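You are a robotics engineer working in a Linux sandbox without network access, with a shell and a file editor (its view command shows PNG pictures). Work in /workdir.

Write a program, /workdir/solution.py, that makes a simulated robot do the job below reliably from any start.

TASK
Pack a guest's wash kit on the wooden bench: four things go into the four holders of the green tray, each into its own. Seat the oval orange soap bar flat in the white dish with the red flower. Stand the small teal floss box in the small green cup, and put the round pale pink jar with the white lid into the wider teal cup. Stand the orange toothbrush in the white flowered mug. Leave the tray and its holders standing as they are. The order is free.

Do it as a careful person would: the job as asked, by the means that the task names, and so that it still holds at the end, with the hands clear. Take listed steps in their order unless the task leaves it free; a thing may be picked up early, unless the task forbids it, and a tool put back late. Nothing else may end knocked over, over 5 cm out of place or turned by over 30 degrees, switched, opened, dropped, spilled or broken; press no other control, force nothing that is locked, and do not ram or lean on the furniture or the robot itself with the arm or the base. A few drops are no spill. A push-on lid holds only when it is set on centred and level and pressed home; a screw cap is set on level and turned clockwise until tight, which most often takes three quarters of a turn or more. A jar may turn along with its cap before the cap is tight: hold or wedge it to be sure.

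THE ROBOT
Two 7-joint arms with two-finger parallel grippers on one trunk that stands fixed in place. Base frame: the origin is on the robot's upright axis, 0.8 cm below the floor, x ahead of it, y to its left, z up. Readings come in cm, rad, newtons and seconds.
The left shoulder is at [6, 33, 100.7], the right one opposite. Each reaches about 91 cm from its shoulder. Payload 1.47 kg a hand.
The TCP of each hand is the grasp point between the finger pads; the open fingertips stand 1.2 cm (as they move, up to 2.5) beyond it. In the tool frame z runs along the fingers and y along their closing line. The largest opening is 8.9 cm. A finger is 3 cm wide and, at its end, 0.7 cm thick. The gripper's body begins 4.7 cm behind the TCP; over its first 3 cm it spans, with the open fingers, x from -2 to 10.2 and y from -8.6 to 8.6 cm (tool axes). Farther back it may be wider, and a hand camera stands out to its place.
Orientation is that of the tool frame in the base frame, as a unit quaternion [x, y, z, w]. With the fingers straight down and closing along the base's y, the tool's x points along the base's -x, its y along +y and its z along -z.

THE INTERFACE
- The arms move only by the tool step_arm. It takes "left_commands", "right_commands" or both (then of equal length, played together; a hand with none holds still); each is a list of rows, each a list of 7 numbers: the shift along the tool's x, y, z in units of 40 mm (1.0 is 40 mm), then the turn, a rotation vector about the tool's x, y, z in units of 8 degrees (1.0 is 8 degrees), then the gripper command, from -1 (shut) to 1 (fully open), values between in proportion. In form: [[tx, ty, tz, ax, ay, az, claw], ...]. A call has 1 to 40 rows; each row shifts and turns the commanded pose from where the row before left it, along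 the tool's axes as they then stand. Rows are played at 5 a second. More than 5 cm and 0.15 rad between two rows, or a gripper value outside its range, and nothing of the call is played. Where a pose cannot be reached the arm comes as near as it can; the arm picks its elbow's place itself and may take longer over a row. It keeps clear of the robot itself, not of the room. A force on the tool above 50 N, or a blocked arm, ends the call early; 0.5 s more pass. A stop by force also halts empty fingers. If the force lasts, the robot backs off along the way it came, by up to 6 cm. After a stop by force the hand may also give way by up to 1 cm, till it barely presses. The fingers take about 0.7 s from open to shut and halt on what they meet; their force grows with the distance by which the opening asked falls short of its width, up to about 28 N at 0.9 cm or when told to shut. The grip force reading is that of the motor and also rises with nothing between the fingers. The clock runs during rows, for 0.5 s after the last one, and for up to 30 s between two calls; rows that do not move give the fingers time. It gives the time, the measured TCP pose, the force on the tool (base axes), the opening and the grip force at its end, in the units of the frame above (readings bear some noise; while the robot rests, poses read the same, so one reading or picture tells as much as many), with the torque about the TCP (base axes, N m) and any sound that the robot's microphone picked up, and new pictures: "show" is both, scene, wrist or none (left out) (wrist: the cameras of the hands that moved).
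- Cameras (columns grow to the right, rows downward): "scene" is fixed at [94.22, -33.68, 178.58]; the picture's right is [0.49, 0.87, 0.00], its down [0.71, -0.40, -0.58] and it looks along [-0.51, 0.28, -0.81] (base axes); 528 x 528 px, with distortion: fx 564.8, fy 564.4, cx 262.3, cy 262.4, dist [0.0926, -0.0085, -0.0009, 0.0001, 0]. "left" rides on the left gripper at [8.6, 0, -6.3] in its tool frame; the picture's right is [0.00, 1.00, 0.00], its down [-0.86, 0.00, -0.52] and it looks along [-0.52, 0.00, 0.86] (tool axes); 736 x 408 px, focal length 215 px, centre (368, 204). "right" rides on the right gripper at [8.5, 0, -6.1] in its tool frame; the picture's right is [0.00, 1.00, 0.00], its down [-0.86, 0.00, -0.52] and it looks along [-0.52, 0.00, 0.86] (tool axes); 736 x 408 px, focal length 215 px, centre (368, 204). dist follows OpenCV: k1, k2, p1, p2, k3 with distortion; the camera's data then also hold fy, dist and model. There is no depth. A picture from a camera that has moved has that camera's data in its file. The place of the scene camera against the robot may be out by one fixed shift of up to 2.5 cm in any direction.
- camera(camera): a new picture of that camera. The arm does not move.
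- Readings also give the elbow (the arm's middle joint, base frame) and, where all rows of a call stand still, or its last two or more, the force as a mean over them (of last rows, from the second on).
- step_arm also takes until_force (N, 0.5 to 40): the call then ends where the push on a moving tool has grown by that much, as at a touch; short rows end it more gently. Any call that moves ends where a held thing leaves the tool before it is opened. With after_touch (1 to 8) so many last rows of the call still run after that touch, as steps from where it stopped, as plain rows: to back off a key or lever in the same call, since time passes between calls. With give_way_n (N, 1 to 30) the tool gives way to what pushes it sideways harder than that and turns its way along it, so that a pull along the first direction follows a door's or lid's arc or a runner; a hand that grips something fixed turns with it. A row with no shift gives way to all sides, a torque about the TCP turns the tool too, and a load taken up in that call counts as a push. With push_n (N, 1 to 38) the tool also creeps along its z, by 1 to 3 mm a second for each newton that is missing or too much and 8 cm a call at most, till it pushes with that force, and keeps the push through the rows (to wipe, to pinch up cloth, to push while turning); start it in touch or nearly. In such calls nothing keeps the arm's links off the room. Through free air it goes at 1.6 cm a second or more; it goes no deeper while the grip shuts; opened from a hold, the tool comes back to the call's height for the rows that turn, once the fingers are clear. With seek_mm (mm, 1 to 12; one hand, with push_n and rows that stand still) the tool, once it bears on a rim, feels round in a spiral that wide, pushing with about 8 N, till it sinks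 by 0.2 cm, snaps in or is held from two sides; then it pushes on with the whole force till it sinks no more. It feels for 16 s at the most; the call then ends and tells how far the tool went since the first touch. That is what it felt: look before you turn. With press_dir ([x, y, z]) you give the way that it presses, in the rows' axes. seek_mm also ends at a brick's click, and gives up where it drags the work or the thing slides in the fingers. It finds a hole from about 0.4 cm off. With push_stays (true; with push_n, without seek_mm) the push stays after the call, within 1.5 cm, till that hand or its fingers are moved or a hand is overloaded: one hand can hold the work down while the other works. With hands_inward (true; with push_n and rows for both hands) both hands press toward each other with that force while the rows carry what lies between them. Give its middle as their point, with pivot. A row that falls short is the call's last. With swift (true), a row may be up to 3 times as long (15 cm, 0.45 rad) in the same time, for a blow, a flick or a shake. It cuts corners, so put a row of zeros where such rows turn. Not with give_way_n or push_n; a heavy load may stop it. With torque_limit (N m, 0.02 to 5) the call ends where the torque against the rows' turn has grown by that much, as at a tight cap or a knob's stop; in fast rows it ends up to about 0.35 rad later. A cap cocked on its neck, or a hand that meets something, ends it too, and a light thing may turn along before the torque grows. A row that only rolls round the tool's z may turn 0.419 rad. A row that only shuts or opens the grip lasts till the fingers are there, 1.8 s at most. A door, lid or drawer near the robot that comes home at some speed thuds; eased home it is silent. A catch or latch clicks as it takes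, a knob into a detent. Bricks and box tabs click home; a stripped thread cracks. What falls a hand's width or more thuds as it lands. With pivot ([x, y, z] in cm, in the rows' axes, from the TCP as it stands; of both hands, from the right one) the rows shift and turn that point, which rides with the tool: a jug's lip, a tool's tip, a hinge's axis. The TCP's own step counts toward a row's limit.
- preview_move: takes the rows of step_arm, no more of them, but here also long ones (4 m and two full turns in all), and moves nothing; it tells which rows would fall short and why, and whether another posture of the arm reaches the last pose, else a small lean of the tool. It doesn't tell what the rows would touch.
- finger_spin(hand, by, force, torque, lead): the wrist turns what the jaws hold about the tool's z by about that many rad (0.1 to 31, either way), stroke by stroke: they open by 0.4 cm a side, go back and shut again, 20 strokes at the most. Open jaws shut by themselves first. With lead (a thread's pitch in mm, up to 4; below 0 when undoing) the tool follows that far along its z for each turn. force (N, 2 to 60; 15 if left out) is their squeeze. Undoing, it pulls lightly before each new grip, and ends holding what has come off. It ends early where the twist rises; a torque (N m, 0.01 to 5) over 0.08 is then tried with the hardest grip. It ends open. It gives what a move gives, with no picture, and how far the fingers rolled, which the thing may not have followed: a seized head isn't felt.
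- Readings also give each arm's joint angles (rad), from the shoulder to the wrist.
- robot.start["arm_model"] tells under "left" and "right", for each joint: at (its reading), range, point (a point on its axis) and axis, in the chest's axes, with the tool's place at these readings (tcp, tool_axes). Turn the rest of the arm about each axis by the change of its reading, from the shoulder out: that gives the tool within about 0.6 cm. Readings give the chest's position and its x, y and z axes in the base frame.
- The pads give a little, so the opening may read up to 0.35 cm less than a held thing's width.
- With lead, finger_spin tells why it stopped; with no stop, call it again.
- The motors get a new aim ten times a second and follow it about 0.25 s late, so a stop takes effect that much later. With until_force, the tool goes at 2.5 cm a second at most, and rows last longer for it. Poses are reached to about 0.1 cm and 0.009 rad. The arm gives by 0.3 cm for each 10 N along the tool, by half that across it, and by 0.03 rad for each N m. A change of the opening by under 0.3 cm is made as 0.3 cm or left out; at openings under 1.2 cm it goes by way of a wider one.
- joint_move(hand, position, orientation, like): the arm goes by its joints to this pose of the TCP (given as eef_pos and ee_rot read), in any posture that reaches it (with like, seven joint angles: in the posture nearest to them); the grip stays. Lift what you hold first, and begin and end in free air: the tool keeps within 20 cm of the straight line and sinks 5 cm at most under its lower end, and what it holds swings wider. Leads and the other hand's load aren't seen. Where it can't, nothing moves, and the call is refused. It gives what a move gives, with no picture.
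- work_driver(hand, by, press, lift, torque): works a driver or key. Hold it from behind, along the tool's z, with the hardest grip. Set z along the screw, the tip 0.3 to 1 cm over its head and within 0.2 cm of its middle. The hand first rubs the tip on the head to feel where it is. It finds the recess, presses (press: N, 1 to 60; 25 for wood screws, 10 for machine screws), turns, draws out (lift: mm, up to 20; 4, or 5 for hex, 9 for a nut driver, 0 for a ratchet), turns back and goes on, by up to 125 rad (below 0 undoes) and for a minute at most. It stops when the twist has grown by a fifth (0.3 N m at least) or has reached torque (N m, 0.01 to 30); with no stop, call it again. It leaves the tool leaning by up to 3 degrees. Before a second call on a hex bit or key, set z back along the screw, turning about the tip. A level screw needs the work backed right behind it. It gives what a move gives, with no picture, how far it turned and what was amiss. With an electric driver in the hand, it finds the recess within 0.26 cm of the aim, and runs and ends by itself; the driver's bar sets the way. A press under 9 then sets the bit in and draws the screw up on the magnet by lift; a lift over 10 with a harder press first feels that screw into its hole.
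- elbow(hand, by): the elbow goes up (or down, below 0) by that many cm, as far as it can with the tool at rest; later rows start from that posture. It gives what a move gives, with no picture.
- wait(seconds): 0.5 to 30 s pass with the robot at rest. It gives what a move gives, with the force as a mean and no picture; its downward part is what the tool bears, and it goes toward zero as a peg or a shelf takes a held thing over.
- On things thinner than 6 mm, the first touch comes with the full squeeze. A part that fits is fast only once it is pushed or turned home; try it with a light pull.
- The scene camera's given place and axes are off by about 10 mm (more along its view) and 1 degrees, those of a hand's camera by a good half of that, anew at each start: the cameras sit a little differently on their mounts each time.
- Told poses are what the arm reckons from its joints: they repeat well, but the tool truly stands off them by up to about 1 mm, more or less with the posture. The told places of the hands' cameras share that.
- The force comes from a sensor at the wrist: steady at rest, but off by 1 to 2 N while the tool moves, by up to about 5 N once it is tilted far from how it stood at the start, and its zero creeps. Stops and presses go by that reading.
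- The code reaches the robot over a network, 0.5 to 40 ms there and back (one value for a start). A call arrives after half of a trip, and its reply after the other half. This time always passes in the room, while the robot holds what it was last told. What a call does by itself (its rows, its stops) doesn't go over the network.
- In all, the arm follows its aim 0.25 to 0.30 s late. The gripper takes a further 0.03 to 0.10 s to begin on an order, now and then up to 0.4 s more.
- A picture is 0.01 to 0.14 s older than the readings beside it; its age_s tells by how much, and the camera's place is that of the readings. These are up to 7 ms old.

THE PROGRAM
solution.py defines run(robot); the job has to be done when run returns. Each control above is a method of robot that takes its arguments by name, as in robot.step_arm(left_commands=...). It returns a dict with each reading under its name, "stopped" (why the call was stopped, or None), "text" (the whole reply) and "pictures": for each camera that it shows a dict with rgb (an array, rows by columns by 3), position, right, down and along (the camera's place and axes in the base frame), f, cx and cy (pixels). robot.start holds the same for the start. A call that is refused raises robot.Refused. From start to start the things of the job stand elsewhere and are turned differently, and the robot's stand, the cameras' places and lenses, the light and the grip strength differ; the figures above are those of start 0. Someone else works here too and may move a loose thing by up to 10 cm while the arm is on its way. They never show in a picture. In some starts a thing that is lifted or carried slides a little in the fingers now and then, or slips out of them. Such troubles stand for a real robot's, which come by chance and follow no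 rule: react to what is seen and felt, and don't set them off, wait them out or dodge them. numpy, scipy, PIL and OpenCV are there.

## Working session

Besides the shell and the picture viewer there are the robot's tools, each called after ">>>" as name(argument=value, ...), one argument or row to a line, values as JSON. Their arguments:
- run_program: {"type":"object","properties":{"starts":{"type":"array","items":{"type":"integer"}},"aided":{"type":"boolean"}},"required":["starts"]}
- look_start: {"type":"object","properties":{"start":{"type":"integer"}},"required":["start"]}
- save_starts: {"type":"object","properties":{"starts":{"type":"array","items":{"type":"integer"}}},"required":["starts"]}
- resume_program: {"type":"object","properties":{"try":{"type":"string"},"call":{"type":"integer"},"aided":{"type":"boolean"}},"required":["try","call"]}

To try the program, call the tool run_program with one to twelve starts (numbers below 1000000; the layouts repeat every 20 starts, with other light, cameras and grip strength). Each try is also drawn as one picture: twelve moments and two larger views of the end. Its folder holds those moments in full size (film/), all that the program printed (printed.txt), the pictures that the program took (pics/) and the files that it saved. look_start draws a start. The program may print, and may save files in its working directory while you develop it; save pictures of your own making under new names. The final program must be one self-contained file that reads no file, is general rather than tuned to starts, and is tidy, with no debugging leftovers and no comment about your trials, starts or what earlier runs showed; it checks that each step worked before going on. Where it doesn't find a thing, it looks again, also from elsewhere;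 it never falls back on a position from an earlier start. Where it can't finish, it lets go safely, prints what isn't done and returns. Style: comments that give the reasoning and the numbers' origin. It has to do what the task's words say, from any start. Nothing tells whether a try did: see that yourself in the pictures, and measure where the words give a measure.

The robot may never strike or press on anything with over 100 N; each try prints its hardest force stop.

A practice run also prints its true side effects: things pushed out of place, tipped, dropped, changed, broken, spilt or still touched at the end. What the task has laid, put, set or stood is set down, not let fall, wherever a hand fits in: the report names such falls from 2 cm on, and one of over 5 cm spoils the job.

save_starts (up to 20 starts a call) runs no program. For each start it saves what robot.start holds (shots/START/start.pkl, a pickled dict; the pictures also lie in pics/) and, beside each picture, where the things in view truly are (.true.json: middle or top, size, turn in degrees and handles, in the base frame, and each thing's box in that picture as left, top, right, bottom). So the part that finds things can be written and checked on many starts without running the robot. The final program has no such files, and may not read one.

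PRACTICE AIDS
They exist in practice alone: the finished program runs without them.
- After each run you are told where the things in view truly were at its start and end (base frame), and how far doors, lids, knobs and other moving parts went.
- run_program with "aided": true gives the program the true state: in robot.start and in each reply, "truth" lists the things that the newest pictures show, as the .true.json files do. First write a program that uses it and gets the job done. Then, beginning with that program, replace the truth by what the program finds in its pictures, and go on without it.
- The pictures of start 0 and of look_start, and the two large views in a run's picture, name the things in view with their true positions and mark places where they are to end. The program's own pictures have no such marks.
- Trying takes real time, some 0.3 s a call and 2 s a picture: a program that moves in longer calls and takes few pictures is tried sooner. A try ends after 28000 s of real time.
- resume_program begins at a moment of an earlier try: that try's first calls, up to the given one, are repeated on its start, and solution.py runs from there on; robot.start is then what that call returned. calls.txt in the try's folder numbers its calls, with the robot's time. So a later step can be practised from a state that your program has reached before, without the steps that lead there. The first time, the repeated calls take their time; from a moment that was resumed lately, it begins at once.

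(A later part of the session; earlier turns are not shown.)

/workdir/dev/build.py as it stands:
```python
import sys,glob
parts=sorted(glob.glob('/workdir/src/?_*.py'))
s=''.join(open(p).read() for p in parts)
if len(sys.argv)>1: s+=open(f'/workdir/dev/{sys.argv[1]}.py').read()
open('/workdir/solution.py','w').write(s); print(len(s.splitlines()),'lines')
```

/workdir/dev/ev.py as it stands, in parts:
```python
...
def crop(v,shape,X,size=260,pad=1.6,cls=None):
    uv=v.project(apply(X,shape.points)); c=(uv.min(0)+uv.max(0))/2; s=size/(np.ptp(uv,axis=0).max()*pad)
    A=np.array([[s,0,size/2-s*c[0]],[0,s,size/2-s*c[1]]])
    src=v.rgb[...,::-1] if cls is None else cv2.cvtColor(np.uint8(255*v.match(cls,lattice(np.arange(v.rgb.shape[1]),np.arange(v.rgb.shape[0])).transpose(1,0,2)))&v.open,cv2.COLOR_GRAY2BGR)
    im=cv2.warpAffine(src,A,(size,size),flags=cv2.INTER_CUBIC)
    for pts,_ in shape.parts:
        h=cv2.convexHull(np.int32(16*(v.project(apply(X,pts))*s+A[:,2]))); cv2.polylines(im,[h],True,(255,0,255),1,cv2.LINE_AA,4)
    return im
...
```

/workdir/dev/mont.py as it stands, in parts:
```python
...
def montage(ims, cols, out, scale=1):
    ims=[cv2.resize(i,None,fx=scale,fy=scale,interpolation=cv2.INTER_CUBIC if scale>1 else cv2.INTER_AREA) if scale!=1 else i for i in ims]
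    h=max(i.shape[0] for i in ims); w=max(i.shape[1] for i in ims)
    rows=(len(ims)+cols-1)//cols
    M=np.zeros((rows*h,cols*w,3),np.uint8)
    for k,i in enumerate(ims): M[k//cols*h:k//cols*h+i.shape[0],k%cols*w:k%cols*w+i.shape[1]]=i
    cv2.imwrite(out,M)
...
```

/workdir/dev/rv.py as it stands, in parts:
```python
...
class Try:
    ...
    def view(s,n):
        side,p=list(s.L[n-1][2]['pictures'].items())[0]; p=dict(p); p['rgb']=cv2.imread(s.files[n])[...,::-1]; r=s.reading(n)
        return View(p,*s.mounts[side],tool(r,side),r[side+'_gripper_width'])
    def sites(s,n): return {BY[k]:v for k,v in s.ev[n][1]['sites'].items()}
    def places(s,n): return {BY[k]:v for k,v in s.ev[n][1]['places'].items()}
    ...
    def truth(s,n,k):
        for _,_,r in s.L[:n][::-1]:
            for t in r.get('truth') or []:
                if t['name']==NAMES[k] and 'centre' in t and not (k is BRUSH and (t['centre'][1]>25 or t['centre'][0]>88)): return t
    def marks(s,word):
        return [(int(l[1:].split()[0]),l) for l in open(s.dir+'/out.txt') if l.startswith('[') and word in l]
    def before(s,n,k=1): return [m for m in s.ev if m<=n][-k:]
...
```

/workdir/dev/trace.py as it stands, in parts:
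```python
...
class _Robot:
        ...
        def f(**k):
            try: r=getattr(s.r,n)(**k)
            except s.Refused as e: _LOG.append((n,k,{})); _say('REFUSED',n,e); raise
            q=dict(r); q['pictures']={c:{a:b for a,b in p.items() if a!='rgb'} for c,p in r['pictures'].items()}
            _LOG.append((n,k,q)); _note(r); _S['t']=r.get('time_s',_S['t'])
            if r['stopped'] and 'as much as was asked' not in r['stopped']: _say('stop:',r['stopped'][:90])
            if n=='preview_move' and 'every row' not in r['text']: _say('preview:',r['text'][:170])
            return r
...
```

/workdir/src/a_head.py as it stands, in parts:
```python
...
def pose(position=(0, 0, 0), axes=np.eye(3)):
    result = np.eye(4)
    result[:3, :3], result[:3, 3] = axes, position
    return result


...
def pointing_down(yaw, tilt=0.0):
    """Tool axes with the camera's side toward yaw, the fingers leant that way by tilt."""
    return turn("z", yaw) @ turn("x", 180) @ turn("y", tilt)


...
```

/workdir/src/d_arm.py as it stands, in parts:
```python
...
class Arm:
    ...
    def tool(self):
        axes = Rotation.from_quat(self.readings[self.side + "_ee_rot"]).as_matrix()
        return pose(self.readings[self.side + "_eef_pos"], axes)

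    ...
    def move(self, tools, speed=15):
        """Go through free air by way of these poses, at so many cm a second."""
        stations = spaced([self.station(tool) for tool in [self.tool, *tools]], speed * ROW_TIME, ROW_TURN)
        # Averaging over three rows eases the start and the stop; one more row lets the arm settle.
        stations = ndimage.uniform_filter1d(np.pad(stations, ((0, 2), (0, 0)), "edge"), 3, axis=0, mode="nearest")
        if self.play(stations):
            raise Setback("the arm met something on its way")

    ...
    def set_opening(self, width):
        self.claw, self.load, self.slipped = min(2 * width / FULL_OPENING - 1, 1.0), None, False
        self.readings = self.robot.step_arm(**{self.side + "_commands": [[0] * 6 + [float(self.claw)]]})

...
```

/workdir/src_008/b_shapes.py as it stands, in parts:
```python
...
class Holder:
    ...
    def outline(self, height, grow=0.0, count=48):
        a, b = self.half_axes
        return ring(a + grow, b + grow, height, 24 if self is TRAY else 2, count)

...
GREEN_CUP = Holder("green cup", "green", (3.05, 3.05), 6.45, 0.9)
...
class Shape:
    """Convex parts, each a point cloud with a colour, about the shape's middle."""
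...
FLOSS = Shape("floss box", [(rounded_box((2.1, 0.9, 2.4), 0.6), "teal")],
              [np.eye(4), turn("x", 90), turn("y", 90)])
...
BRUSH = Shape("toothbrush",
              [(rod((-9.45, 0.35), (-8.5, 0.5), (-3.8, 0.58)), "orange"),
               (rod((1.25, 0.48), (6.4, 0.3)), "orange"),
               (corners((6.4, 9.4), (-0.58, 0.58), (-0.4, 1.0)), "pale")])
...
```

>>> run_program(
  starts=[100,101,102,107,108,109],
  aided=true,
)

```text
start 100: the program ran to its end; ended at 717 s after 453 calls; force stops 0; side effects: none; picture: runs/009_start100/film.png
truly, at the start (base frame, cm): dental floss box middle [54.7, -34.1, 88.2], turned 118.0 degrees; dosing cup top [50.9, -10.0, 86.7], turned -96.0 degrees; honey soap bar middle [54.3, 33.8, 87.3], turned -28.0 degrees; flower dish top [53.1, 2.3, 86.8], turned -6.0 degrees; lip balm jar middle [53.3, 20.4, 87.7], turned -96.0 degrees; mixing cup middle [63.1, 2.3, 89.7], turned -96.0 degrees; toothbrush middle [48.7, -43.3, 86.6], turned 30.0 degrees; rose mug top [60.8, -11.0, 86.8], turned -96.0 degrees; dosing cup middle [50.9, -10.0, 89.2], turned -96.0 degrees; flowered tooth mug middle [60.8, -11.0, 91.5], turned -96.0 degrees; peg tray middle [57.1, -3.1, 88.8], turned -96.0 degrees; flowered soap dish middle [53.1, 2.3, 87.4], turned -6.0 degrees; lip balm jar lid middle [53.3, 20.4, 89.2], turned -96.0 degrees
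truly, at the end (base frame, cm): dental floss box middle [50.9, -9.9, 89.2], turned -136.0 degrees; dosing cup top [50.9, -9.9, 86.7], turned -97.0 degrees; honey soap bar middle [53.1, 2.3, 88.3], turned -97.0 degrees; flower dish top [53.1, 2.3, 86.8], turned -6.0 degrees; lip balm jar middle [63.3, 2.5, 88.6], turned -109.0 degrees; mixing cup middle [63.3, 2.4, 89.7], turned -96.0 degrees; toothbrush middle [48.7, -43.3, 86.6], turned 30.0 degrees; rose mug top [60.8, -11.0, 86.8], turned -96.0 degrees; toothbrush middle [56.3, 45.4, 86.4], turned -96.0 degrees; dosing cup middle [50.9, -9.9, 89.2], turned -97.0 degrees; flowered tooth mug middle [60.8, -11.0, 91.5], turned -96.0 degrees; wax spatula middle [75.7, -38.6, 86.0], turned -100.0 degrees; flowered soap dish middle [53.1, 2.3, 87.4], turned -6.0 degrees; blush brush middle [78.9, -46.9, 87.2], turned -91.0 degrees; lip balm jar lid middle [63.3, 2.5, 90.1], turned -109.0 degrees; powder brush middle [78.2, -55.0, 87.2], turned -91.0 degrees
truly, parts that move: left bench top drawer slides from 0 (shut) to 343 (open) mm: 0 at the start, 0 to 0 on the way, 0 at the end; battery tester switch turns from -7 (shut) to 7 (open) degrees: -7 at the start, -7 to -7 on the way, -7 at the end; right bench top drawer slides from 0 (shut) to 343 (open) mm: 0 at the start, 0 to 0 on the way, 0 at the end

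start 101: the program ran to its end; ended at 283 s after 163 calls; force stops 0; side effects: none; picture: runs/009_start101/film.png
truly, at the start (base frame, cm): dental floss box middle [69.9, -17.3, 88.9], turned 163.0 degrees; dosing cup top [49.8, -1.9, 87.4], turned -91.0 degrees; honey soap bar middle [44.0, 43.0, 88.0], turned 90.0 degrees; flower dish top [51.1, 10.5, 87.5], turned -1.0 degrees; lip balm jar middle [50.0, 28.6, 88.4], turned -91.0 degrees; mixing cup middle [61.1, 11.3, 90.4], turned -91.0 degrees; toothbrush middle [60.8, -34.2, 87.3], turned -148.0 degrees; rose mug top [59.8, -2.2, 87.5], turned -91.0 degrees; dosing cup middle [49.8, -1.9, 89.9], turned -91.0 degrees; lip balm jar lid middle [50.0, 28.6, 89.9], turned -91.0 degrees; flowered soap dish middle [51.1, 10.5, 88.1], turned -1.0 degrees; flowered tooth mug middle [59.8, -2.2, 92.2], turned -91.0 degrees; peg tray middle [55.5, 5.4, 89.5], turned -91.0 degrees
truly, at the end (base frame, cm): dental floss box middle [49.6, -1.9, 89.9], turned 44.0 degrees; dosing cup top [49.7, -1.9, 87.4], turned -92.0 degrees; honey soap bar middle [51.1, 10.4, 89.0], turned 89.0 degrees; flower dish top [51.1, 10.5, 87.5], turned -1.0 degrees; mixing cup middle [61.5, 11.0, 90.4], turned -91.0 degrees; toothbrush middle [59.4, -0.6, 96.5], turned 106.0 degrees; rose mug top [59.8, -2.2, 87.5], turned -91.0 degrees; toothbrush middle [51.2, 53.7, 87.1], turned -91.0 degrees; dosing cup middle [49.7, -1.9, 89.9], turned -92.0 degrees; flowered tooth mug middle [59.8, -2.2, 92.2], turned -91.0 degrees; flowered soap dish middle [51.1, 10.5, 88.1], turned -1.0 degrees; comb middle [76.7, 46.9, 86.7], turned -96.0 degrees; wax spatula middle [76.7, -28.6, 86.7], turned -95.0 degrees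; lip balm jar lid middle [61.5, 11.0, 90.8], turned -107.0 degrees; open tin of wood wax middle [72.8, 61.5, 87.6], turned -91.0 degrees; blush brush middle [80.5, -36.6, 87.9], turned -86.0 degrees
truly, parts that move: left bench top drawer slides from 0 (shut) to 343 (open) mm: 0 at the start, 0 to 0 on the way, 0 at the end; battery tester bay spring contact slides from 0 (shut) to 3 (open) mm: -0 at the start, -0 to -0 on the way, -0 at the end; battery tester switch turns from -7 (shut) to 7 (open) degrees: -7 at the start, -7 to -7 on the way, -7 at the end

start 102: the program ran to its end; ended at 274 s after 163 calls; force stops 0; side effects: none; picture: runs/009_start102/film.png
truly, at the start (base frame, cm): dental floss box middle [58.9, -33.2, 88.4], turned -158.0 degrees; dosing cup top [64.1, -1.7, 86.9], turned -88.0 degrees; honey soap bar middle [65.0, 42.7, 87.5], turned 94.0 degrees; flower dish top [64.8, 10.8, 87.0], turned 2.0 degrees; lip balm jar middle [62.8, 28.8, 87.9], turned -88.0 degrees; mixing cup middle [74.7, 12.1, 90.0], turned -88.0 degrees; toothbrush middle [74.1, -31.7, 86.8], turned -115.0 degrees; rose mug top [74.1, -1.4, 87.0], turned -88.0 degrees
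truly, at the end (base frame, cm): dental floss box middle [64.2, -1.6, 89.3], turned -135.0 degrees; dosing cup top [64.2, -1.6, 86.9], turned -88.0 degrees; honey soap bar middle [64.9, 10.9, 88.5], turned 90.0 degrees; flower dish top [64.8, 10.8, 87.0], turned 2.0 degrees; lip balm jar middle [74.9, 12.2, 88.8], turned -80.0 degrees; mixing cup middle [74.9, 12.2, 90.0], turned -89.0 degrees; toothbrush middle [75.6, -0.6, 96.0], turned 30.0 degrees; rose mug top [74.1, -1.4, 87.0], turned -88.0 degrees; toothbrush middle [62.6, 54.0, 86.6], turned -88.0 degrees; dosing cup middle [64.2, -1.6, 89.5], turned -88.0 degrees; flowered tooth mug middle [74.1, -1.4, 91.7], turned -88.0 degrees; comb middle [88.5, 48.5, 86.2], turned -93.0 degrees; open tin of wood wax middle [83.8, 62.9, 87.1], turned -88.0 degrees; flowered soap dish middle [64.8, 10.8, 87.6], turned 2.0 degrees; lip balm jar lid middle [74.9, 12.2, 90.3], turned -80.0 degrees; left bench top drawer middle [73.7, 61.1, 73.6], slid to 0.0 (shut 0.0, open 34.3)
truly, parts that move: left bench top drawer slides from 0 (shut) to 343 (open) mm: 0 at the start, 0 to 0 on the way, 0 at the end; battery tester switch turns from -7 (shut) to 7 (open) degrees: -7 at the start, -7 to -7 on the way, -7 at the end; left bench second drawer slides from 0 (shut) to 343 (open) mm: 0 at the start, 0 to 0 on the way, 0 at the end

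start 107: the program ran to its end; ended at 697 s after 475 calls; force stops 0; side effects: dosing cup tipped; dosing cup was pushed out of place; dosing cup was dropped, not set down; picture: runs/009_start107/film.png
truly, at the start (base frame, cm): dental floss box middle [64.3, -13.2, 89.0], turned -133.0 degrees; dosing cup top [53.5, 0.9, 87.5], turned -85.0 degrees; honey soap bar middle [67.7, 30.4, 88.1], turned -131.0 degrees; flower dish top [53.4, 13.5, 87.6], turned 5.0 degrees; lip balm jar middle [50.4, 31.3, 88.4], turned -85.0 degrees; mixing cup middle [63.3, 15.3, 90.5], turned -85.0 degrees; toothbrush middle [51.4, -28.1, 87.4], turned 110.0 degrees; rose mug top [63.5, 1.8, 87.6], turned -85.0 degrees; dosing cup middle [53.5, 0.9, 90.0], turned -85.0 degrees; flowered tooth mug middle [63.5, 1.8, 92.2], turned -85.0 degrees; lip balm jar lid middle [50.4, 31.3, 89.9], turned -85.0 degrees; flowered soap dish middle [53.4, 13.5, 88.1], turned 5.0 degrees; peg tray middle [58.3, 8.9, 89.6], turned -85.0 degrees
truly, at the end (base frame, cm): dental floss box middle [55.5, 4.4, 89.3], turned -172.0 degrees; dosing cup top [55.9, 1.2, 89.6], turned -17.0 degrees; honey soap bar middle [53.5, 13.5, 89.1], turned -87.0 degrees; flower dish top [53.4, 13.5, 87.6], turned 5.0 degrees; mixing cup middle [63.3, 15.3, 90.5], turned -85.0 degrees; toothbrush middle [65.1, 2.2, 96.5], turned 12.0 degrees; toothbrush middle [48.7, 56.4, 87.2], turned -85.0 degrees; comb middle [74.9, 52.4, 86.8], turned -90.0 degrees; open tin of wood wax middle [69.4, 66.5, 87.7], turned -85.0 degrees; dosing cup middle [55.6, 3.7, 89.8], turned -17.0 degrees; flowered tooth mug middle [63.5, 1.8, 92.2], turned -85.0 degrees; flowered soap dish middle [53.4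, 13.5, 88.1], turned 5.0 degrees; lip balm jar lid middle [63.4, 15.3, 90.8], turned -98.0 degrees; left bench top drawer middle [59.3, 64.2, 74.2], slid to 0.0 (shut 0.0, open 34.3)
truly, parts that move: left bench top drawer slides from 0 (shut) to 343 (open) mm: 0 at the start, 0 to 0 on the way, 0 at the end; battery tester bay spring contact slides from 0 (shut) to 3 (open) mm: -0 at the start, -0 to -0 on the way, -0 at the end; battery tester switch turns from -7 (shut) to 7 (open) degrees: -7 at the start, -7 to -7 on the way, -7 at the end; ultraviolet steriliser start button slides from 0 (shut) to 3 (open) mm: -0 at the start, -0 to -0 on the way, -0 at the end; wax warmer dial turns from 0 (shut) to 180 (open) degrees: 0 at the start, 0 to 0 on the way, 0 at the end

start 108: the program ran to its end; ended at 623 s after 418 calls; force stops 0; side effects: none; picture: runs/009_start108/film.png
truly, at the start (base frame, cm): dental floss box middle [43.9, -19.8, 88.6], turned 67.0 degrees; dosing cup top [49.7, -4.8, 87.1], turned -90.0 degrees; honey soap bar middle [75.8, 25.9, 87.7], turned 164.0 degrees; flower dish top [50.8, 7.7, 87.2], turned 0.0 degrees; lip balm jar middle [49.5, 25.7, 88.0], turned -90.0 degrees; mixing cup middle [60.8, 8.6, 90.1], turned -90.0 degrees; toothbrush middle [53.5, -26.5, 87.0], turned 6.0 degrees; rose mug top [59.7, -4.8, 87.2], turned -90.0 degrees; dosing cup middle [49.7, -4.8, 89.6], turned -90.0 degrees; flowered tooth mug middle [59.7, -4.8, 91.8], turned -90.0 degrees; peg tray middle [55.3, 2.7, 89.2], turned -90.0 degrees; flowered soap dish middle [50.8, 7.7, 87.8], turned 0.0 degrees; lip balm jar lid middle [49.5, 25.7, 89.5], turned -90.0 degrees
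truly, at the end (base frame, cm): dental floss box middle [49.8, -4.8, 89.5], turned 45.0 degrees; dosing cup top [49.7, -4.8, 87.1], turned -91.0 degrees; honey soap bar middle [50.7, 7.9, 88.7], turned 94.0 degrees; flower dish top [50.8, 7.7, 87.2], turned 0.0 degrees; mixing cup middle [60.8, 8.6, 90.1], turned -90.0 degrees; toothbrush middle [61.3, -4.1, 96.1], turned 31.0 degrees; rose mug top [59.7, -4.8, 87.2], turned -90.0 degrees; toothbrush middle [50.2, 50.9, 86.8], turned -90.0 degrees; dosing cup middle [49.7, -4.8, 89.6], turned -91.0 degrees; flowered tooth mug middle [59.7, -4.8, 91.8], turned -90.0 degrees; flowered soap dish middle [50.8, 7.7, 87.8], turned 0.0 degrees; comb middle [75.8, 44.5, 86.4], turned -95.0 degrees; lip balm jar lid middle [60.8, 8.7, 90.4], turned -111.0 degrees; open tin of wood wax middle [71.7, 59.1, 87.3], turned -90.0 degrees; wax spatula middle [77.0, -31.0, 86.3], turned -94.0 degrees; blush brush middle [80.9, -39.0, 87.6], turned -85.0 degrees
truly, parts that move: left bench top drawer slides from 0 (shut) to 343 (open) mm: 0 at the start, 0 to 0 on the way, 0 at the end; battery tester bay spring contact slides from 0 (shut) to 3 (open) mm: -0 at the start, -0 to -0 on the way, -0 at the end; battery tester switch turns from -7 (shut) to 7 (open) degrees: -7 at the start, -7 to -7 on the way, -7 at the end; ultraviolet steriliser start button slides from 0 (shut) to 3 (open) mm: -0 at the start, -0 to -0 on the way, -0 at the end

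start 109: the program ran to its end; ended at 282 s after 163 calls; force stops 0; side effects: none; picture: runs/009_start109/film.png
truly, at the start (base frame, cm): dental floss box middle [53.1, -20.8, 89.0], turned -68.0 degrees; dosing cup top [49.3, -2.9, 87.5], turned -88.0 degrees; honey soap bar middle [62.7, 52.4, 88.1], turned 155.0 degrees; flower dish top [49.9, 9.7, 87.6], turned 2.0 degrees; lip balm jar middle [47.7, 27.6, 88.4], turned -88.0 degrees; mixing cup middle [59.8, 11.1, 90.5], turned -88.0 degrees; toothbrush middle [50.4, -38.8, 87.4], turned 92.0 degrees; rose mug top [59.3, -2.5, 87.6], turned -88.0 degrees; lip balm jar lid middle [47.7, 27.6, 89.9], turned -88.0 degrees; dosing cup middle [49.3, -2.9, 90.0], turned -88.0 degrees; flowered soap dish middle [49.9, 9.7, 88.2], turned 2.0 degrees; flowered tooth mug middle [59.3, -2.5, 92.2], turned -88.0 degrees
truly, at the end (base frame, cm): dental floss box middle [49.3, -2.8, 89.9], turned 44.0 degrees; dosing cup top [49.3, -2.8, 87.5], turned -88.0 degrees; honey soap bar middle [49.8, 9.7, 89.1], turned -89.0 degrees; flower dish top [49.9, 9.7, 87.6], turned 2.0 degrees; mixing cup middle [60.2, 11.2, 90.5], turned -87.0 degrees; toothbrush middle [60.6, -1.4, 96.5], turned 38.0 degrees; rose mug top [59.3, -2.5, 87.6], turned -88.0 degrees; toothbrush middle [47.3, 52.8, 87.2], turned -88.0 degrees; dosing cup middle [49.3, -2.8, 90.0], turned -88.0 degrees; flowered tooth mug middle [59.3, -2.5, 92.2], turned -88.0 degrees; comb middle [73.2, 47.6, 86.8], turned -93.0 degrees; open tin of wood wax middle [68.4, 61.9, 87.7], turned -88.0 degrees; flowered soap dish middle [49.9, 9.7, 88.2], turned 2.0 degrees; lip balm jar lid middle [60.2, 11.2, 90.8], turned -89.0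 degrees; left bench top drawer middle [58.2, 60.0, 74.2], slid to 0.0 (shut 0.0, open 34.3); wax spatula middle [77.8, -27.8, 86.7], turned -92.0 degrees
truly, parts that move: left bench top drawer slides from 0 (shut) to 343 (open) mm: 0 at the start, 0 to 0 on the way, 0 at the end; battery tester switch turns from -7 (shut) to 7 (open) degrees: -7 at the start, -7 to -7 on the way, -7 at the end; ultraviolet steriliser start button slides from 0 (shut) to 3 (open) mm: -0 at the start, -0 to -0 on the way, -0 at the end
```

```bash
cd /workdir && grep -n -i "tooth" runs/009_start100/out.txt | cut -c1-170 | head -14; echo; grep -v "search\|holders" runs/009_start107/out.txt | cut -c1-200 | sed -n 1,44p; echo; grep -v "search\|holders" runs/009_start108/out.txt | cut -c1-200 | sed -n 1,50p
```

```text
5:[26 62s] search toothbrush 0.82 [ 48.52 -43.42  86.49] err [-0.18 -0.12 -0.11] dyaw -0 tilt 0
33:[116 202s] search toothbrush 0.85 [ 48.64 -43.35  86.49] err [-0.06 -0.05 -0.11] dyaw -0 tilt 0
34:[117 202s] plan toothbrush right 3.9 w0.8 (39,-15,47)
35:[120 207s] confirm toothbrush 0.58 shift 0.12 [ 48.54 -43.42  86.49] err [-0.16 -0.12 -0.11] dyaw -0 tilt 0
36:[124 213s] confirm toothbrush 0.22 shift 0.06 [ 48.56 -43.48  86.49] err [-0.14 -0.18 -0.11] dyaw -0 tilt 0
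37:The toothbrush: it is no longer where it was seen.
38:[129 222s] search toothbrush 0.87 [ 48.63 -43.34  86.49] err [-0.07 -0.04 -0.11] dyaw -0 tilt 0
39:[130 222s] plan toothbrush right 3.9 w0.8 (39,-15,47)
40:[133 227s] confirm toothbrush 0.58 shift 0.12 [ 48.54 -43.42  86.49] err [-0.16 -0.12 -0.11] dyaw -0 tilt 0
41:[137 233s] confirm toothbrush 0.24 shift 0.12 [ 48.47 -43.33  86.49] err [-0.23 -0.03 -0.11] dyaw -0 tilt 0
42:The toothbrush: it is no longer where it was seen.
43:[142 241s] search toothbrush 0.85 [ 48.61 -43.37  86.49] err [-0.09 -0.07 -0.11] dyaw -0 tilt 0
44:[143 241s] plan toothbrush right 3.9 w0.8 (40,-15,47)
45:[146 246s] confirm toothbrush 0.59 shift 0.07 [ 48.55 -43.39  86.49] err [-0.15 -0.09 -0.11] dyaw -0 tilt 0

[32 75s] plan jar left 0.0 w5.2 (2,0,40)
[35 79s] confirm jar 0.86 shift 0.04 [50.43 31.26 88.66] err [ 0.03 -0.04  0.26] dyaw -5 tilt 0
[39 84s] confirm jar 0.86 shift 0.04 [50.38 31.26 88.66] err [-0.02 -0.04  0.26] dyaw -5 tilt 0
[41 88s] picked 5.17 27.6
[45 93s] load belief 0.86 [63.12 15.3  98.12] err [0.02 0.   0.22] dyaw 85 tilt 0 fit 0.88 [63.01 15.33 98.02] err [-0.09  0.03  0.12] dyaw 85 tilt 0 turned 0 0 
[51 102s] lowered True teal cup [63.2  15.23] (3,-0,56) short 0.03
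[55 106s] seated jar 0.89 [63.37 15.32 89.55] err [0.07 0.02 0.25] dyaw -84 tilt 0
[60 111s] plan soap bar left 1.2 w6.4 (-39,0,56)
[63 115s] confirm soap bar 0.00 shift 0.00 [67.75 30.34 88.11] err [ 3.85 -4.66  0.01] dyaw -1 tilt 0
The soap bar: it is no longer where it was seen.
[68 120s] plan soap bar left 0.7 w6.4 (-43,0,51)
[71 124s] confirm soap bar 0.98 shift 0.02 [62.94 36.15 88.11] err [0.04 0.05 0.01] dyaw -1 tilt 0
[75 130s] confirm soap bar 0.78 shift 0.14 [63.04 36.05 88.11] err [ 0.14 -0.05  0.01] dyaw -1 tilt 0
[77 134s] picked 6.32 28.2
[81 140s] load belief 0.38 [53.34 13.45 96.  ] err [-0.06  0.05  0.  ] dyaw -0 tilt 0 fit 0.44 [53.19 13.44 95.84] err [-0.21  0.04 -0.16] dyaw -0 tilt 0 turned 0 11 
[87 150s] lowered True flowered dish [53.54 13.5 ] (26,-0,46) short -0.02
[91 155s] seated soap bar 0.98 [53.52 13.47 88.87] err [ 0.02 -0.03 -0.23] dyaw -1 tilt 0
[97 163s] plan floss box right 0.1 w1.8 (32,0,56)
[100 168s] confirm floss box 0.83 shift 0.07 [ 64.3  -13.21  89.01] err [ 0.   -0.01  0.01] dyaw 4 tilt 0
[104 173s] confirm floss box 0.77 shift 0.05 [ 64.35 -13.19  89.01] err [0.05 0.01 0.01] dyaw 4 tilt 0
[106 176s] picked 1.8 28.2
[110 181s] load belief 0.85 [53.44  0.96 97.58] err [ 0.04  0.06 -0.02] dyaw -0 tilt 0 fit 0.85 [53.47  0.99 97.6 ] err [ 0.07  0.09 -0.  ] dyaw -0 tilt 0 turned 0 0 
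[116 191s] lowered True green cup [53.51  0.95] (10,0,53) short 0.02
[121 201s] seated floss box 0.21 [53.34 -0.33 90.3 ] err [-2.16 -4.73  1.  ] dyaw 84 tilt 93
[125 206s] seated floss box 0.23 [53.57  0.12 90.49] err [-1.93 -4.28  1.19] dyaw 80 tilt 93
[170 270s] plan floss box left 12.0 w4.2 (-43,45,40)
[173 275s] confirm floss box 0.45 shift 0.53 [63.4  20.13 89.41] err [ 7.9  15.73  0.11] dyaw -5 tilt 93
The floss box: the fingers met something on their way down.
[198 304s] plan floss box left 7.6 w4.2 (-72,0,54)
[201 309s] confirm floss box 0.00 shift 0.00 [63.36 19.49 89.41] err [ 7.86 15.09  0.11] dyaw -3 tilt 93
The floss box: it is no longer where it was seen.
The floss box: no grip reaches it.
[232 350s] plan toothbrush right 4.3 w0.8 (97,-15,39)
[235 357s] confirm toothbrush 0.75 shift 0.15 [ 51.4  -28.2   87.19] err [-0.   -0.1  -0.21] dyaw -1 tilt 0
[239 362s] confirm toothbrush 0.46 shift 0.05 [ 51.45 -28.18  87.19] err [ 0.05 -0.08 -0.21] dyaw -1 tilt 0
[241 365s] picked 0.82 27.9
[245 375s] load belief 0.66 [ 66.3    2.62 108.6 ] err [ 0.1   0.12 -0.2 ] dyaw -0 tilt 72 fit 0.67 [ 66.33   2.63 108.54] err [ 0.13  0.13 -0.26] dyaw -0 tilt 72 turned 0 0 
[251 387s] lowered True flowered mug [64.04  1.93] (-16,57,44) short -0.08
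[258 399s] seated toothbrush 1.00 [64.89  2.05 96.31] err [-0.21 -0.15 -0.19] dyaw -3 tilt 66
[262 403s] seated jar 0.95 [63.37 15.32 89.57] err [-0.03  0.02  0.27] dyaw -79 tilt 0
[266 408s] seated soap bar 0.97 [53.51 13.48 88.87] err [ 0.01 -0.02 -0.23] dyaw -1 tilt 0
[295 442s] plan floss box left 9.3 w4.2 (129,-25,47)
[298 450s] confirm floss box 0.20 shift 0.29 [64.18 19.4  89.41] err [ 8.68 15.    0.11] dyaw -13 tilt 93
The floss box: it is no longer where it was seen.

[32 77s] plan jar left 0.0 w5.2 (-0,0,40)
[35 81s] confirm jar 0.84 shift 0.07 [49.6  25.77 88.35] err [0.1  0.07 0.35] dyaw -25 tilt 0
[39 86s] confirm jar 0.85 shift 0.04 [49.57 25.79 88.35] err [0.07 0.09 0.35] dyaw -25 tilt 0
[41 90s] picked 5.11 27.4
[45 96s] load belief 0.80 [60.74  8.56 97.83] err [ 0.14 -0.04  0.33] dyaw 80 tilt 0 fit 0.84 [60.53  8.68 97.72] err [-0.07  0.08  0.22] dyaw 80 tilt 0 turned 5 5 
[51 105s] lowered True teal cup [60.7   8.62] (-6,-0,56) short 0.00
[55 109s] seated jar 0.89 [60.88  8.71 89.14] err [0.08 0.01 0.24] dyaw -67 tilt 0
[60 114s] plan soap bar left 2.0 w3.9 (-10,8,60)
[63 117s] confirm soap bar 0.96 shift 0.02 [75.85 26.01 87.8 ] err [0.05 0.11 0.1 ] dyaw 1 tilt 0
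[67 123s] confirm soap bar 0.73 shift 0.11 [75.94 25.94 87.8 ] err [0.14 0.04 0.1 ] dyaw 1 tilt 0
[69 126s] picked 3.85 27.7
[70 130s] SLID soap bar [-0.05  0.04  0.31] tilt 5 vs 1 w 3.85
[71 134s] SLID soap bar [-0.17  0.01  0.16] tilt 9 vs 1 w 3.85
[73 134s] load belief 0.63 [50.91  7.85 95.69] err [ 0.01 -0.15  0.19] dyaw -0 tilt 9 fit 0.93 [50.91  7.95 95.56] err [ 0.01 -0.05  0.06] dyaw -0 tilt 9 turned 11 11 TAKEN
[75 136s] SLID soap bar [-0.06  0.02 -0.11] tilt 9 vs 0 w 3.85
[76 138s] SLID soap bar [-0.09  0.06 -0.13] tilt 9 vs 0 w 3.85
[77 141s] SLID soap bar [-0.07 -0.04 -0.11] tilt 8 vs 0 w 3.85
[79 144s] lowered True flowered dish [50.95  7.73] (-62,-3,47) short -0.01
[83 150s] seated soap bar 0.98 [50.71  7.96 88.55] err [ 0.01  0.06 -0.15] dyaw -1 tilt 0
[89 158s] plan floss box right 0.1 w1.8 (47,0,36)
[92 164s] confirm floss box 0.90 shift 0.05 [ 43.91 -19.85  88.7 ] err [ 0.01 -0.05  0.1 ] dyaw -0 tilt 0
[96 169s] confirm floss box 0.84 shift 0.04 [ 43.89 -19.88  88.7 ] err [-0.01 -0.08  0.1 ] dyaw -0 tilt 0
[98 172s] picked 1.8 27.8
[99 174s] SLID floss box [0.08 0.12 0.57] tilt 0 vs 0 w 1.8
[100 177s] SLID floss box [0.09 0.11 0.61] tilt 0 vs 0 w 1.8
[102 177s] load belief 0.59 [49.66 -4.69 97.11] err [-0.14  0.01  0.61] dyaw 0 tilt 0 fit 0.81 [49.73 -4.63 96.52] err [-0.07  0.07  0.02] dyaw 0 tilt 0 turned 0 0 TAKEN
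[108 187s] lowered True green cup [49.71 -4.76] (12,0,48) short -0.07
[112 192s] seated floss box 0.78 [49.72 -4.83 89.7 ] err [-0.08 -0.03  0.2 ] dyaw 1 tilt 1
[117 197s] plan toothbrush right 3.9 w0.8 (-2,-15,54)
[120 201s] confirm toothbrush 0.49 shift 0.17 [ 53.5  -26.38  86.88] err [ 0.    0.12 -0.12] dyaw -0 tilt 0
[124 207s] confirm toothbrush 0.42 shift 0.14 [ 53.46 -26.52  86.88] err [-0.04 -0.02 -0.12] dyaw -0 tilt 0
The toothbrush: it is no longer where it was seen.
[130 214s] plan toothbrush right 3.9 w0.8 (-2,-15,54)
[133 219s] confirm toothbrush 0.48 shift 0.09 [ 53.48 -26.43  86.88] err [-0.02  0.07 -0.12] dyaw -0 tilt 0
[137 225s] confirm toothbrush 0.40 shift 0.15 [ 53.44 -26.58  86.88] err [-0.06 -0.08 -0.12] dyaw -0 tilt 0
The toothbrush: it is no longer where it was seen.
[143 232s] plan toothbrush right 3.9 w0.8 (-2,-15,54)
[146 236s] confirm toothbrush 0.50 shift 0.13 [ 53.48 -26.41  86.88] err [-0.02  0.09 -0.12] dyaw -0 tilt 0
[150 242s] confirm toothbrush 0.35 shift 0.14 [ 53.46 -26.54  86.88] err [-0.04 -0.04 -0.12] dyaw -0 tilt 0
The toothbrush: it is no longer where it was seen.
[156 249s] plan toothbrush right 3.9 w0.8 (-2,-15,54)
[159 254s] confirm toothbrush 0.50 shift 0.12 [ 53.52 -26.41  86.88] err [ 0.02  0.09 -0.12] dyaw -0 tilt 0
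[163 260s] confirm toothbrush 0.35 shift 0.17 [ 53.47 -26.58  86.88] err [-0.03 -0.08 -0.12] dyaw -0 tilt 0
The toothbrush: it is no longer where it was seen.
[169 267s] plan toothbrush right 3.9 w0.8 (-2,-15,54)
[172 272s] confirm toothbrush 0.48 shift 0.15 [ 53.47 -26.4   86.88] err [-0.03  0.1  -0.12] dyaw -0 tilt 0
[176 278s] confirm toothbrush 0.42 shift 0.16 [ 53.47 -26.56  86.88] err [-0.03 -0.06 -0.12] dyaw -0 tilt 0
The toothbrush: it is no longer where it was seen.
[182 285s] plan toothbrush right 3.9 w0.8 (-2,-15,54)
[185 289s] confirm toothbrush 0.47 shift 0.12 [ 53.44 -26.42  86.88] err [-0.06  0.08 -0.12] dyaw -0 tilt 0
```

```bash
cd /workdir/dev && cat > /tmp/t.py <<'E'
import sys; sys.path.insert(0,'/workdir/dev')
from rv import *
np.set_printoptions(precision=2,suppress=True)
for st in (107,100,101):
    T=Try(9,st); n=T.marks('lowered True green')[0][0]
    for m in range(n-3,n+3):
        name,k,r=T.L[m-1]
        if 'time_s' not in r: continue
        c=T.truth(m,GREEN_CUP); f=T.truth(m,FLOSS)
        print(st,m,name,r['right_eef_pos'],'w',r['right_gripper_width'],'ff',r['right_finger_force'],'F',r['right_contact_force'],'cup',c['centre'],c['tilt'],'floss',f['centre'])
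ims=[]
for st in (100,108,107):
    T=Try(9,st)
    for n,l in T.marks('confirm tooth')[:2]:
        v=T.view(n); ims.append(crop(v,BRUSH,T.places(n)[BRUSH],330,1.2))
for st in (107,101):
    T=Try(9,st); n=T.marks('lowered True green')[0][0]; m=T.before(n,1)[0]; v=T.view(m); S=T.sites(m)
    ims.append(crop(v,Shape('c',[(GREEN_CUP.outline(GREEN_CUP.rim),'green')]),S[GREEN_CUP],330,3))
montage(ims,4,'/workdir/view/a.png')
E
python /tmp/t.py
```

```text
107 113 step_arm [53.52, 0.88, 93.93] w 1.8 ff 27.9 F [0.2, 0.1, -0.6] cup [53.5, 0.9, 90.0] 0 floss [53.5, 0.9, 91.0]
107 114 step_arm [53.57, 0.95, 92.83] w 1.8 ff 27.9 F [-0.1, -0.3, -0.3] cup [53.5, 0.9, 90.0] 0 floss [53.5, 0.9, 89.9]
107 115 step_arm [53.57, 0.96, 92.82] w 2.31 ff 0.1 F [-0.1, 0.1, -0.9] cup [53.5, 0.9, 90.0] 0 floss [53.5, 1.0, 89.9]
107 116 step_arm [53.51, 0.92, 97.57] w 2.31 ff 0.1 F [0.1, 0.3, -1.3] cup [53.5, 0.9, 94.4] 1 floss [53.4, 0.9, 94.3]
107 117 step_arm [44.53, -29.15, 110.61] w 2.41 ff 0.1 F [-0.4, 0.0, -0.5] cup [55.6, 3.7, 89.8] 85 floss [55.5, 4.4, 89.3]
107 118 step_arm [44.54, -29.13, 110.62] w 2.41 ff 0.0 F [-0.2, 0.0, -0.8] cup [55.6, 3.7, 89.8] 85 floss [55.5, 4.4, 89.3]
100 105 step_arm [50.9, -10.06, 93.37] w 1.8 ff 27.9 F [-0.3, -0.1, 0.4] cup [50.9, -10.0, 89.2] 0 floss [50.9, -9.9, 90.3]
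100 106 step_arm [50.93, -10.06, 92.24] w 1.8 ff 28.0 F [-0.2, -0.2, 1.1] cup [50.9, -9.8, 89.2] 0 floss [50.9, -9.8, 89.2]
100 107 step_arm [50.92, -10.04, 92.23] w 2.4 ff 0.1 F [-0.3, -0.2, 0.6] cup [50.9, -9.9, 89.2] 0 floss [50.9, -9.9, 89.2]
100 108 step_arm [50.94, -10.0, 96.87] w 2.4 ff 0.0 F [-0.2, -0.4, 0.2] cup [50.9, -9.9, 89.2] 0 floss [50.9, -9.9, 89.2]
100 109 step_arm [44.42, -8.36, 104.02] w 2.4 ff 0.1 F [0.5, 0.1, 0.6] cup [50.9, -9.9, 89.2] 0 floss [50.9, -9.9, 89.2]
101 105 step_arm [49.77, -1.91, 94.07] w 1.8 ff 27.9 F [-0.3, -0.7, -0.2] cup [49.8, -1.9, 89.9] 0 floss [49.8, -1.9, 91.0]
101 106 step_arm [49.71, -1.94, 92.9] w 1.8 ff 28.0 F [-0.1, -0.6, 0.4] cup [49.8, -2.0, 89.9] 0 floss [49.7, -2.0, 89.9]
101 107 step_arm [49.7, -1.94, 92.9] w 2.28 ff 0.1 F [-0.2, -0.8, 0.2] cup [49.7, -1.9, 89.9] 0 floss [49.6, -1.9, 89.9]
101 108 step_arm [49.72, -1.96, 97.51] w 2.28 ff 0.1 F [-0.2, -1.0, 0.0] cup [49.7, -1.9, 89.9] 0 floss [49.6, -1.9, 89.9]
101 109 step_arm [43.18, -1.03, 104.73] w 2.28 ff 0.1 F [-0.2, -0.5, -0.2] cup [49.7, -1.9, 89.9] 0 floss [49.6, -1.9, 89.9]
```

View /workdir/view/a.png

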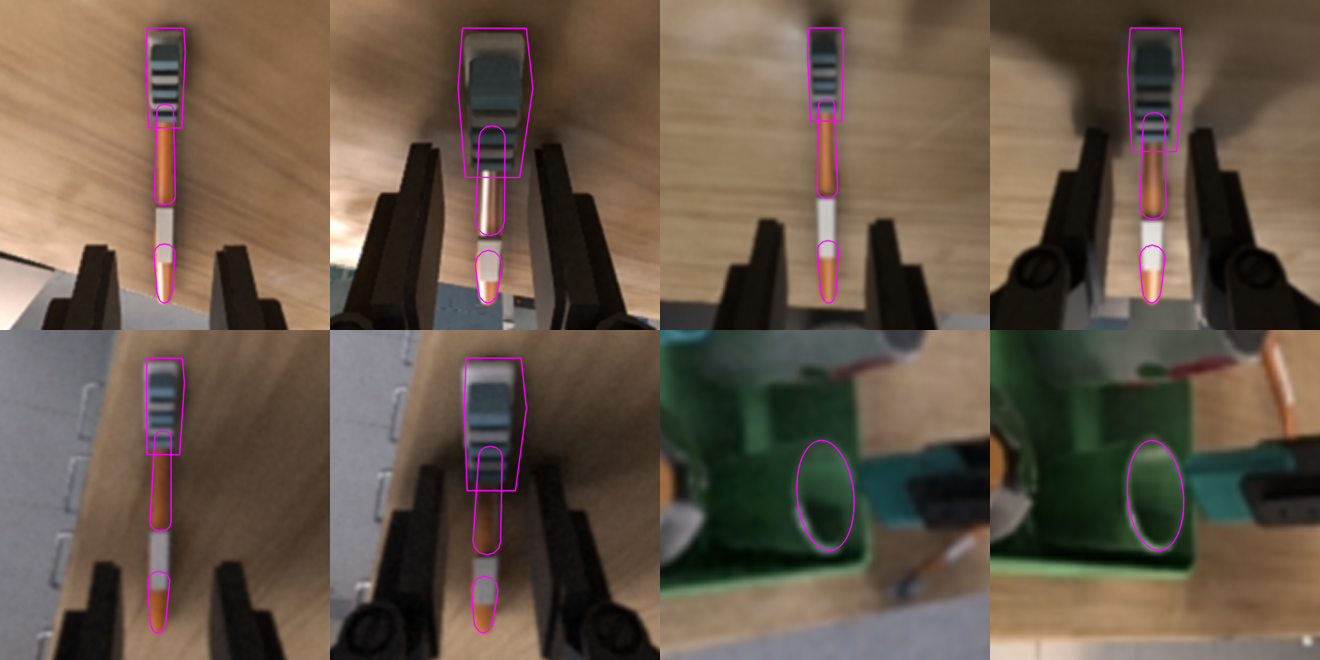

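```bash
cd /workdir && cat > dev/probe.py <<'E'


def run(robot):
    np.set_printoptions(precision=2,suppress=True)
    def cup(r): return [t for t in r['truth'] if t['name']=='dosing cup' and 'centre' in t][0]
    a=Arm(robot,'right'); c=cup(robot.start); rim=c['centre'][2]+3.0
    b=Arm(robot,'left'); b.move([pose((30,35,120))@pointing_down(0)])
    a.set_opening(1.5)
    for yaw in (45,37,30):
        at=lambda d: pose((*c['centre'][:2],rim-d+2.5))@pointing_down(yaw)
        a.move([at(-12),at(-2)])
        for d in (0.7,1.1,1.5,2.0,2.3,2.65):
            a.move([at(d)],5); a.set_opening(4.6); r=a.readings; w=a.opening; a.set_opening(1.5)
            print(yaw,d,'width',w,'ff',r['right_finger_force'],'F',r['right_contact_force'],cup(r)['centre'],cup(r)['tilt'])
        a.move([at(-3)],5)
E
python dev/build.py probe
```

```text
1375 lines
```

>>> run_program(
  starts=[107],
  aided=true,
)

```text
start 107: the program ran to its end; ended at 103 s after 62 calls; force stops 0; side effects: none; picture: runs/010_start107/film.png
truly, at the start (base frame, cm): dental floss box middle [64.3, -13.2, 89.0], turned -133.0 degrees; dosing cup top [53.5, 0.9, 87.5], turned -85.0 degrees; honey soap bar middle [67.7, 30.4, 88.1], turned -131.0 degrees; flower dish top [53.4, 13.5, 87.6], turned 5.0 degrees; lip balm jar middle [50.4, 31.3, 88.4], turned -85.0 degrees; mixing cup middle [63.3, 15.3, 90.5], turned -85.0 degrees; toothbrush middle [51.4, -28.1, 87.4], turned 110.0 degrees; rose mug top [63.5, 1.8, 87.6], turned -85.0 degrees; dosing cup middle [53.5, 0.9, 90.0], turned -85.0 degrees; flowered tooth mug middle [63.5, 1.8, 92.2], turned -85.0 degrees; lip balm jar lid middle [50.4, 31.3, 89.9], turned -85.0 degrees; flowered soap dish middle [53.4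, 13.5, 88.1], turned 5.0 degrees; peg tray middle [58.3, 8.9, 89.6], turned -85.0 degrees
truly, at the end (base frame, cm): dental floss box middle [64.3, -13.2, 89.0], turned -133.0 degrees; honey soap bar middle [67.7, 30.4, 88.1], turned -131.0 degrees; flower dish top [53.4, 13.4, 87.6], turned 5.0 degrees; lip balm jar middle [50.4, 31.3, 88.4], turned -85.0 degrees; mixing cup middle [63.3, 15.3, 90.5], turned -85.0 degrees; toothbrush middle [51.4, -28.1, 87.4], turned 110.0 degrees; rose mug top [63.5, 1.8, 87.6], turned -85.0 degrees; dosing cup middle [53.4, 0.9, 90.0], turned -91.0 degrees; flowered tooth mug middle [63.5, 1.8, 92.2], turned -85.0 degrees; peg tray middle [58.3, 8.9, 89.6], turned -85.0 degrees; flowered soap dish middle [53.4, 13.4, 88.1], turned 5.0 degrees; measuring jug middle [80.3, 6.0, 92.6], turned -75.0 degrees; lip balm jar lid middle [50.4, 31.3, 89.9], turned -85.0 degrees; rinsing beaker middle [82.9, -8.1, 91.6], turned -85.0 degrees; battery middle [85.2, 11.1, 89.1], turned -85.0 degrees; battery middle [85.0, 14.3, 89.1], turned -85.0 degrees
45 0.7 width 4.62 ff 0.1 F [-0.1, -0.1, -0.8] [53.5, 0.9, 90.2] 1
45 1.1 width 4.73 ff 0.0 F [0.6, 0.5, 2.7] [53.3, 0.9, 90.0] 0
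45 1.5 width 4.62 ff 0.1 F [0.0, 0.2, -0.8] [53.6, 0.9, 90.1] 2
45 2.0 width 3.33 ff 0.1 F [0.9, 0.6, 2.2] [53.2, 1.0, 90.1] 3
45 2.3 width 4.56 ff 0.1 F [0.0, 0.1, -0.9] [53.5, 0.8, 90.1] 0
45 2.65 width 4.35 ff 0.1 F [0.3, 0.3, -0.8] [53.6, 0.9, 90.2] 2
37 0.7 width 4.62 ff 0.1 F [0.0, 0.5, -0.4] [53.4, 0.9, 90.2] 1
37 1.1 width 4.62 ff 0.1 F [0.0, 0.2, -0.5] [53.6, 1.0, 90.2] 4
37 1.5 width 4.62 ff 0.0 F [-0.2, -0.1, -0.5] [53.4, 0.9, 90.1] 1
37 2.0 width 4.62 ff 0.1 F [-0.1, 0.1, -0.9] [53.2, 0.8, 90.1] 3
37 2.3 width 4.59 ff 0.0 F [0.0, -0.1, -0.8] [53.5, 0.8, 90.0] 1
37 2.65 width 4.45 ff 0.0 F [0.2, 0.0, -0.9] [53.5, 0.9, 90.2] 2
30 0.7 width 4.73 ff 0.1 F [0.0, 0.0, -0.7] [53.5, 0.9, 90.2] 1
30 1.1 width 4.69 ff 0.1 F [0.4, -0.1, 2.1] [53.3, 0.9, 90.0] 0
30 1.5 width 4.62 ff 0.0 F [-0.2, -0.2, -0.8] [53.5, 1.1, 90.1] 1
30 2.0 width 4.45 ff 0.0 F [0.0, -0.8, 2.4] [53.2, 0.6, 90.1] 2
30 2.3 width 4.62 ff 0.0 F [-0.2, 1.0, 1.7] [53.7, 1.0, 90.1] 2
30 2.65 width 4.56 ff 0.1 F [-0.6, -0.5, 2.2] [53.3, 0.8, 90.0] 1
```

```bash
cd /workdir && cat > dev/probe.py <<'E'


def run(robot):
    np.set_printoptions(precision=2,suppress=True)
    def cup(r): return [t for t in r['truth'] if t['name']=='dosing cup' and 'centre' in t][0]
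    a=Arm(robot,'right'); c=cup(robot.start); rim=c['centre'][2]+3.0
    b=Arm(robot,'left'); b.move([pose((30,35,120))@pointing_down(0)])
    a.set_opening(1.8); print(a.opening)
    for yaw in (45,5):
        at=lambda d: pose((*c['centre'][:2],rim-d+2.5))@pointing_down(yaw)
        a.move([at(-12),at(-2)])
        for d in (0.6,1.0,1.4,1.7,2.0,2.3,2.65):
            a.move([at(d)],5); out=[]
            for ax in (1,0):
                P=[]
                for s in (1,-1):
                    a.move([at(d)@pose(np.eye(3)[ax]*s*1.2)],2); P.append((np.array(cup(a.readings)['centre'])-a.tool[:3,3])@a.tool[:3,ax])
                out.append(round(float(P[1]-P[0]),2)); a.move([at(d)@pose(np.eye(3)[ax]*(P[1]-P[0])/2),at(d)],2)
            print(yaw,d,'play y,x',out,cup(a.readings)['centre'],cup(a.readings)['tilt'])
        a.move([at(-3)],5); c=cup(a.readings)
E
python dev/build.py probe
```

```text
1380 lines
```

>>> run_program(
  starts=[107],
  aided=true,
)

```text
start 107: the program ran to its end; ended at 228 s after 104 calls; force stops 0; side effects: none; picture: runs/011_start107/film.png
truly, at the start (base frame, cm): dental floss box middle [64.3, -13.2, 89.0], turned -133.0 degrees; dosing cup top [53.5, 0.9, 87.5], turned -85.0 degrees; honey soap bar middle [67.7, 30.4, 88.1], turned -131.0 degrees; flower dish top [53.4, 13.5, 87.6], turned 5.0 degrees; lip balm jar middle [50.4, 31.3, 88.4], turned -85.0 degrees; mixing cup middle [63.3, 15.3, 90.5], turned -85.0 degrees; toothbrush middle [51.4, -28.1, 87.4], turned 110.0 degrees; rose mug top [63.5, 1.8, 87.6], turned -85.0 degrees; dosing cup middle [53.5, 0.9, 90.0], turned -85.0 degrees; flowered tooth mug middle [63.5, 1.8, 92.2], turned -85.0 degrees; lip balm jar lid middle [50.4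, 31.3, 89.9], turned -85.0 degrees; flowered soap dish middle [53.4, 13.5, 88.1], turned 5.0 degrees; peg tray middle [58.3, 8.9, 89.6], turned -85.0 degrees
truly, at the end (base frame, cm): dental floss box middle [64.3, -13.2, 89.0], turned -133.0 degrees; dosing cup top [52.8, 0.5, 87.5], turned -66.0 degrees; honey soap bar middle [67.7, 30.4, 88.1], turned -131.0 degrees; flower dish top [53.4, 13.4, 87.6], turned 5.0 degrees; lip balm jar middle [50.4, 31.3, 88.4], turned -85.0 degrees; mixing cup middle [63.3, 15.3, 90.5], turned -85.0 degrees; toothbrush middle [51.4, -28.1, 87.4], turned 110.0 degrees; rose mug top [63.4, 1.8, 87.6], turned -85.0 degrees; dosing cup middle [52.8, 0.5, 90.0], turned -66.0 degrees; flowered tooth mug middle [63.4, 1.8, 92.2], turned -85.0 degrees; peg tray middle [58.3, 8.9, 89.6], turned -85.0 degrees; flowered soap dish middle [53.4, 13.4, 88.1], turned 5.0 degrees; measuring jug middle [80.3, 6.0, 92.6], turned -75.0 degrees; lip balm jar lid middle [50.4, 31.3, 89.9], turned -85.0 degrees; rinsing beaker middle [82.9, -8.1, 91.6], turned -85.0 degrees; battery middle [85.2, 11.1, 89.1], turned -85.0 degrees
1.77
45 0.6 play y,x [1.47, 1.36] [53.3, 0.7, 90.0] 0
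45 1.0 play y,x [0.71, 1.41] [53.2, 0.7, 90.0] 0
45 1.4 play y,x [0.94, 1.47] [53.2, 0.6, 90.0] 0
45 1.7 play y,x [0.74, 1.32] [53.2, 0.7, 90.0] 0
45 2.0 play y,x [0.8, 1.18] [53.1, 0.6, 90.0] 0
45 2.3 play y,x [0.61, 1.29] [53.3, 0.7, 90.0] 0
45 2.65 play y,x [0.63, 1.13] [53.2, 0.6, 90.0] 0
5 0.6 play y,x [1.26, 1.4] [52.9, 0.5, 90.0] 0
5 1.0 play y,x [0.81, 1.56] [52.8, 0.6, 90.0] 0
5 1.4 play y,x [0.89, 1.46] [52.8, 0.6, 90.0] 0
5 1.7 play y,x [0.77, 1.35] [52.8, 0.5, 90.0] 0
5 2.0 play y,x [0.8, 1.37] [52.9, 0.6, 90.0] 0
5 2.3 play y,x [0.65, 1.3] [52.9, 0.6, 90.0] 0
5 2.65 play y,x [0.62, 1.22] [52.8, 0.5, 90.0] 0
```

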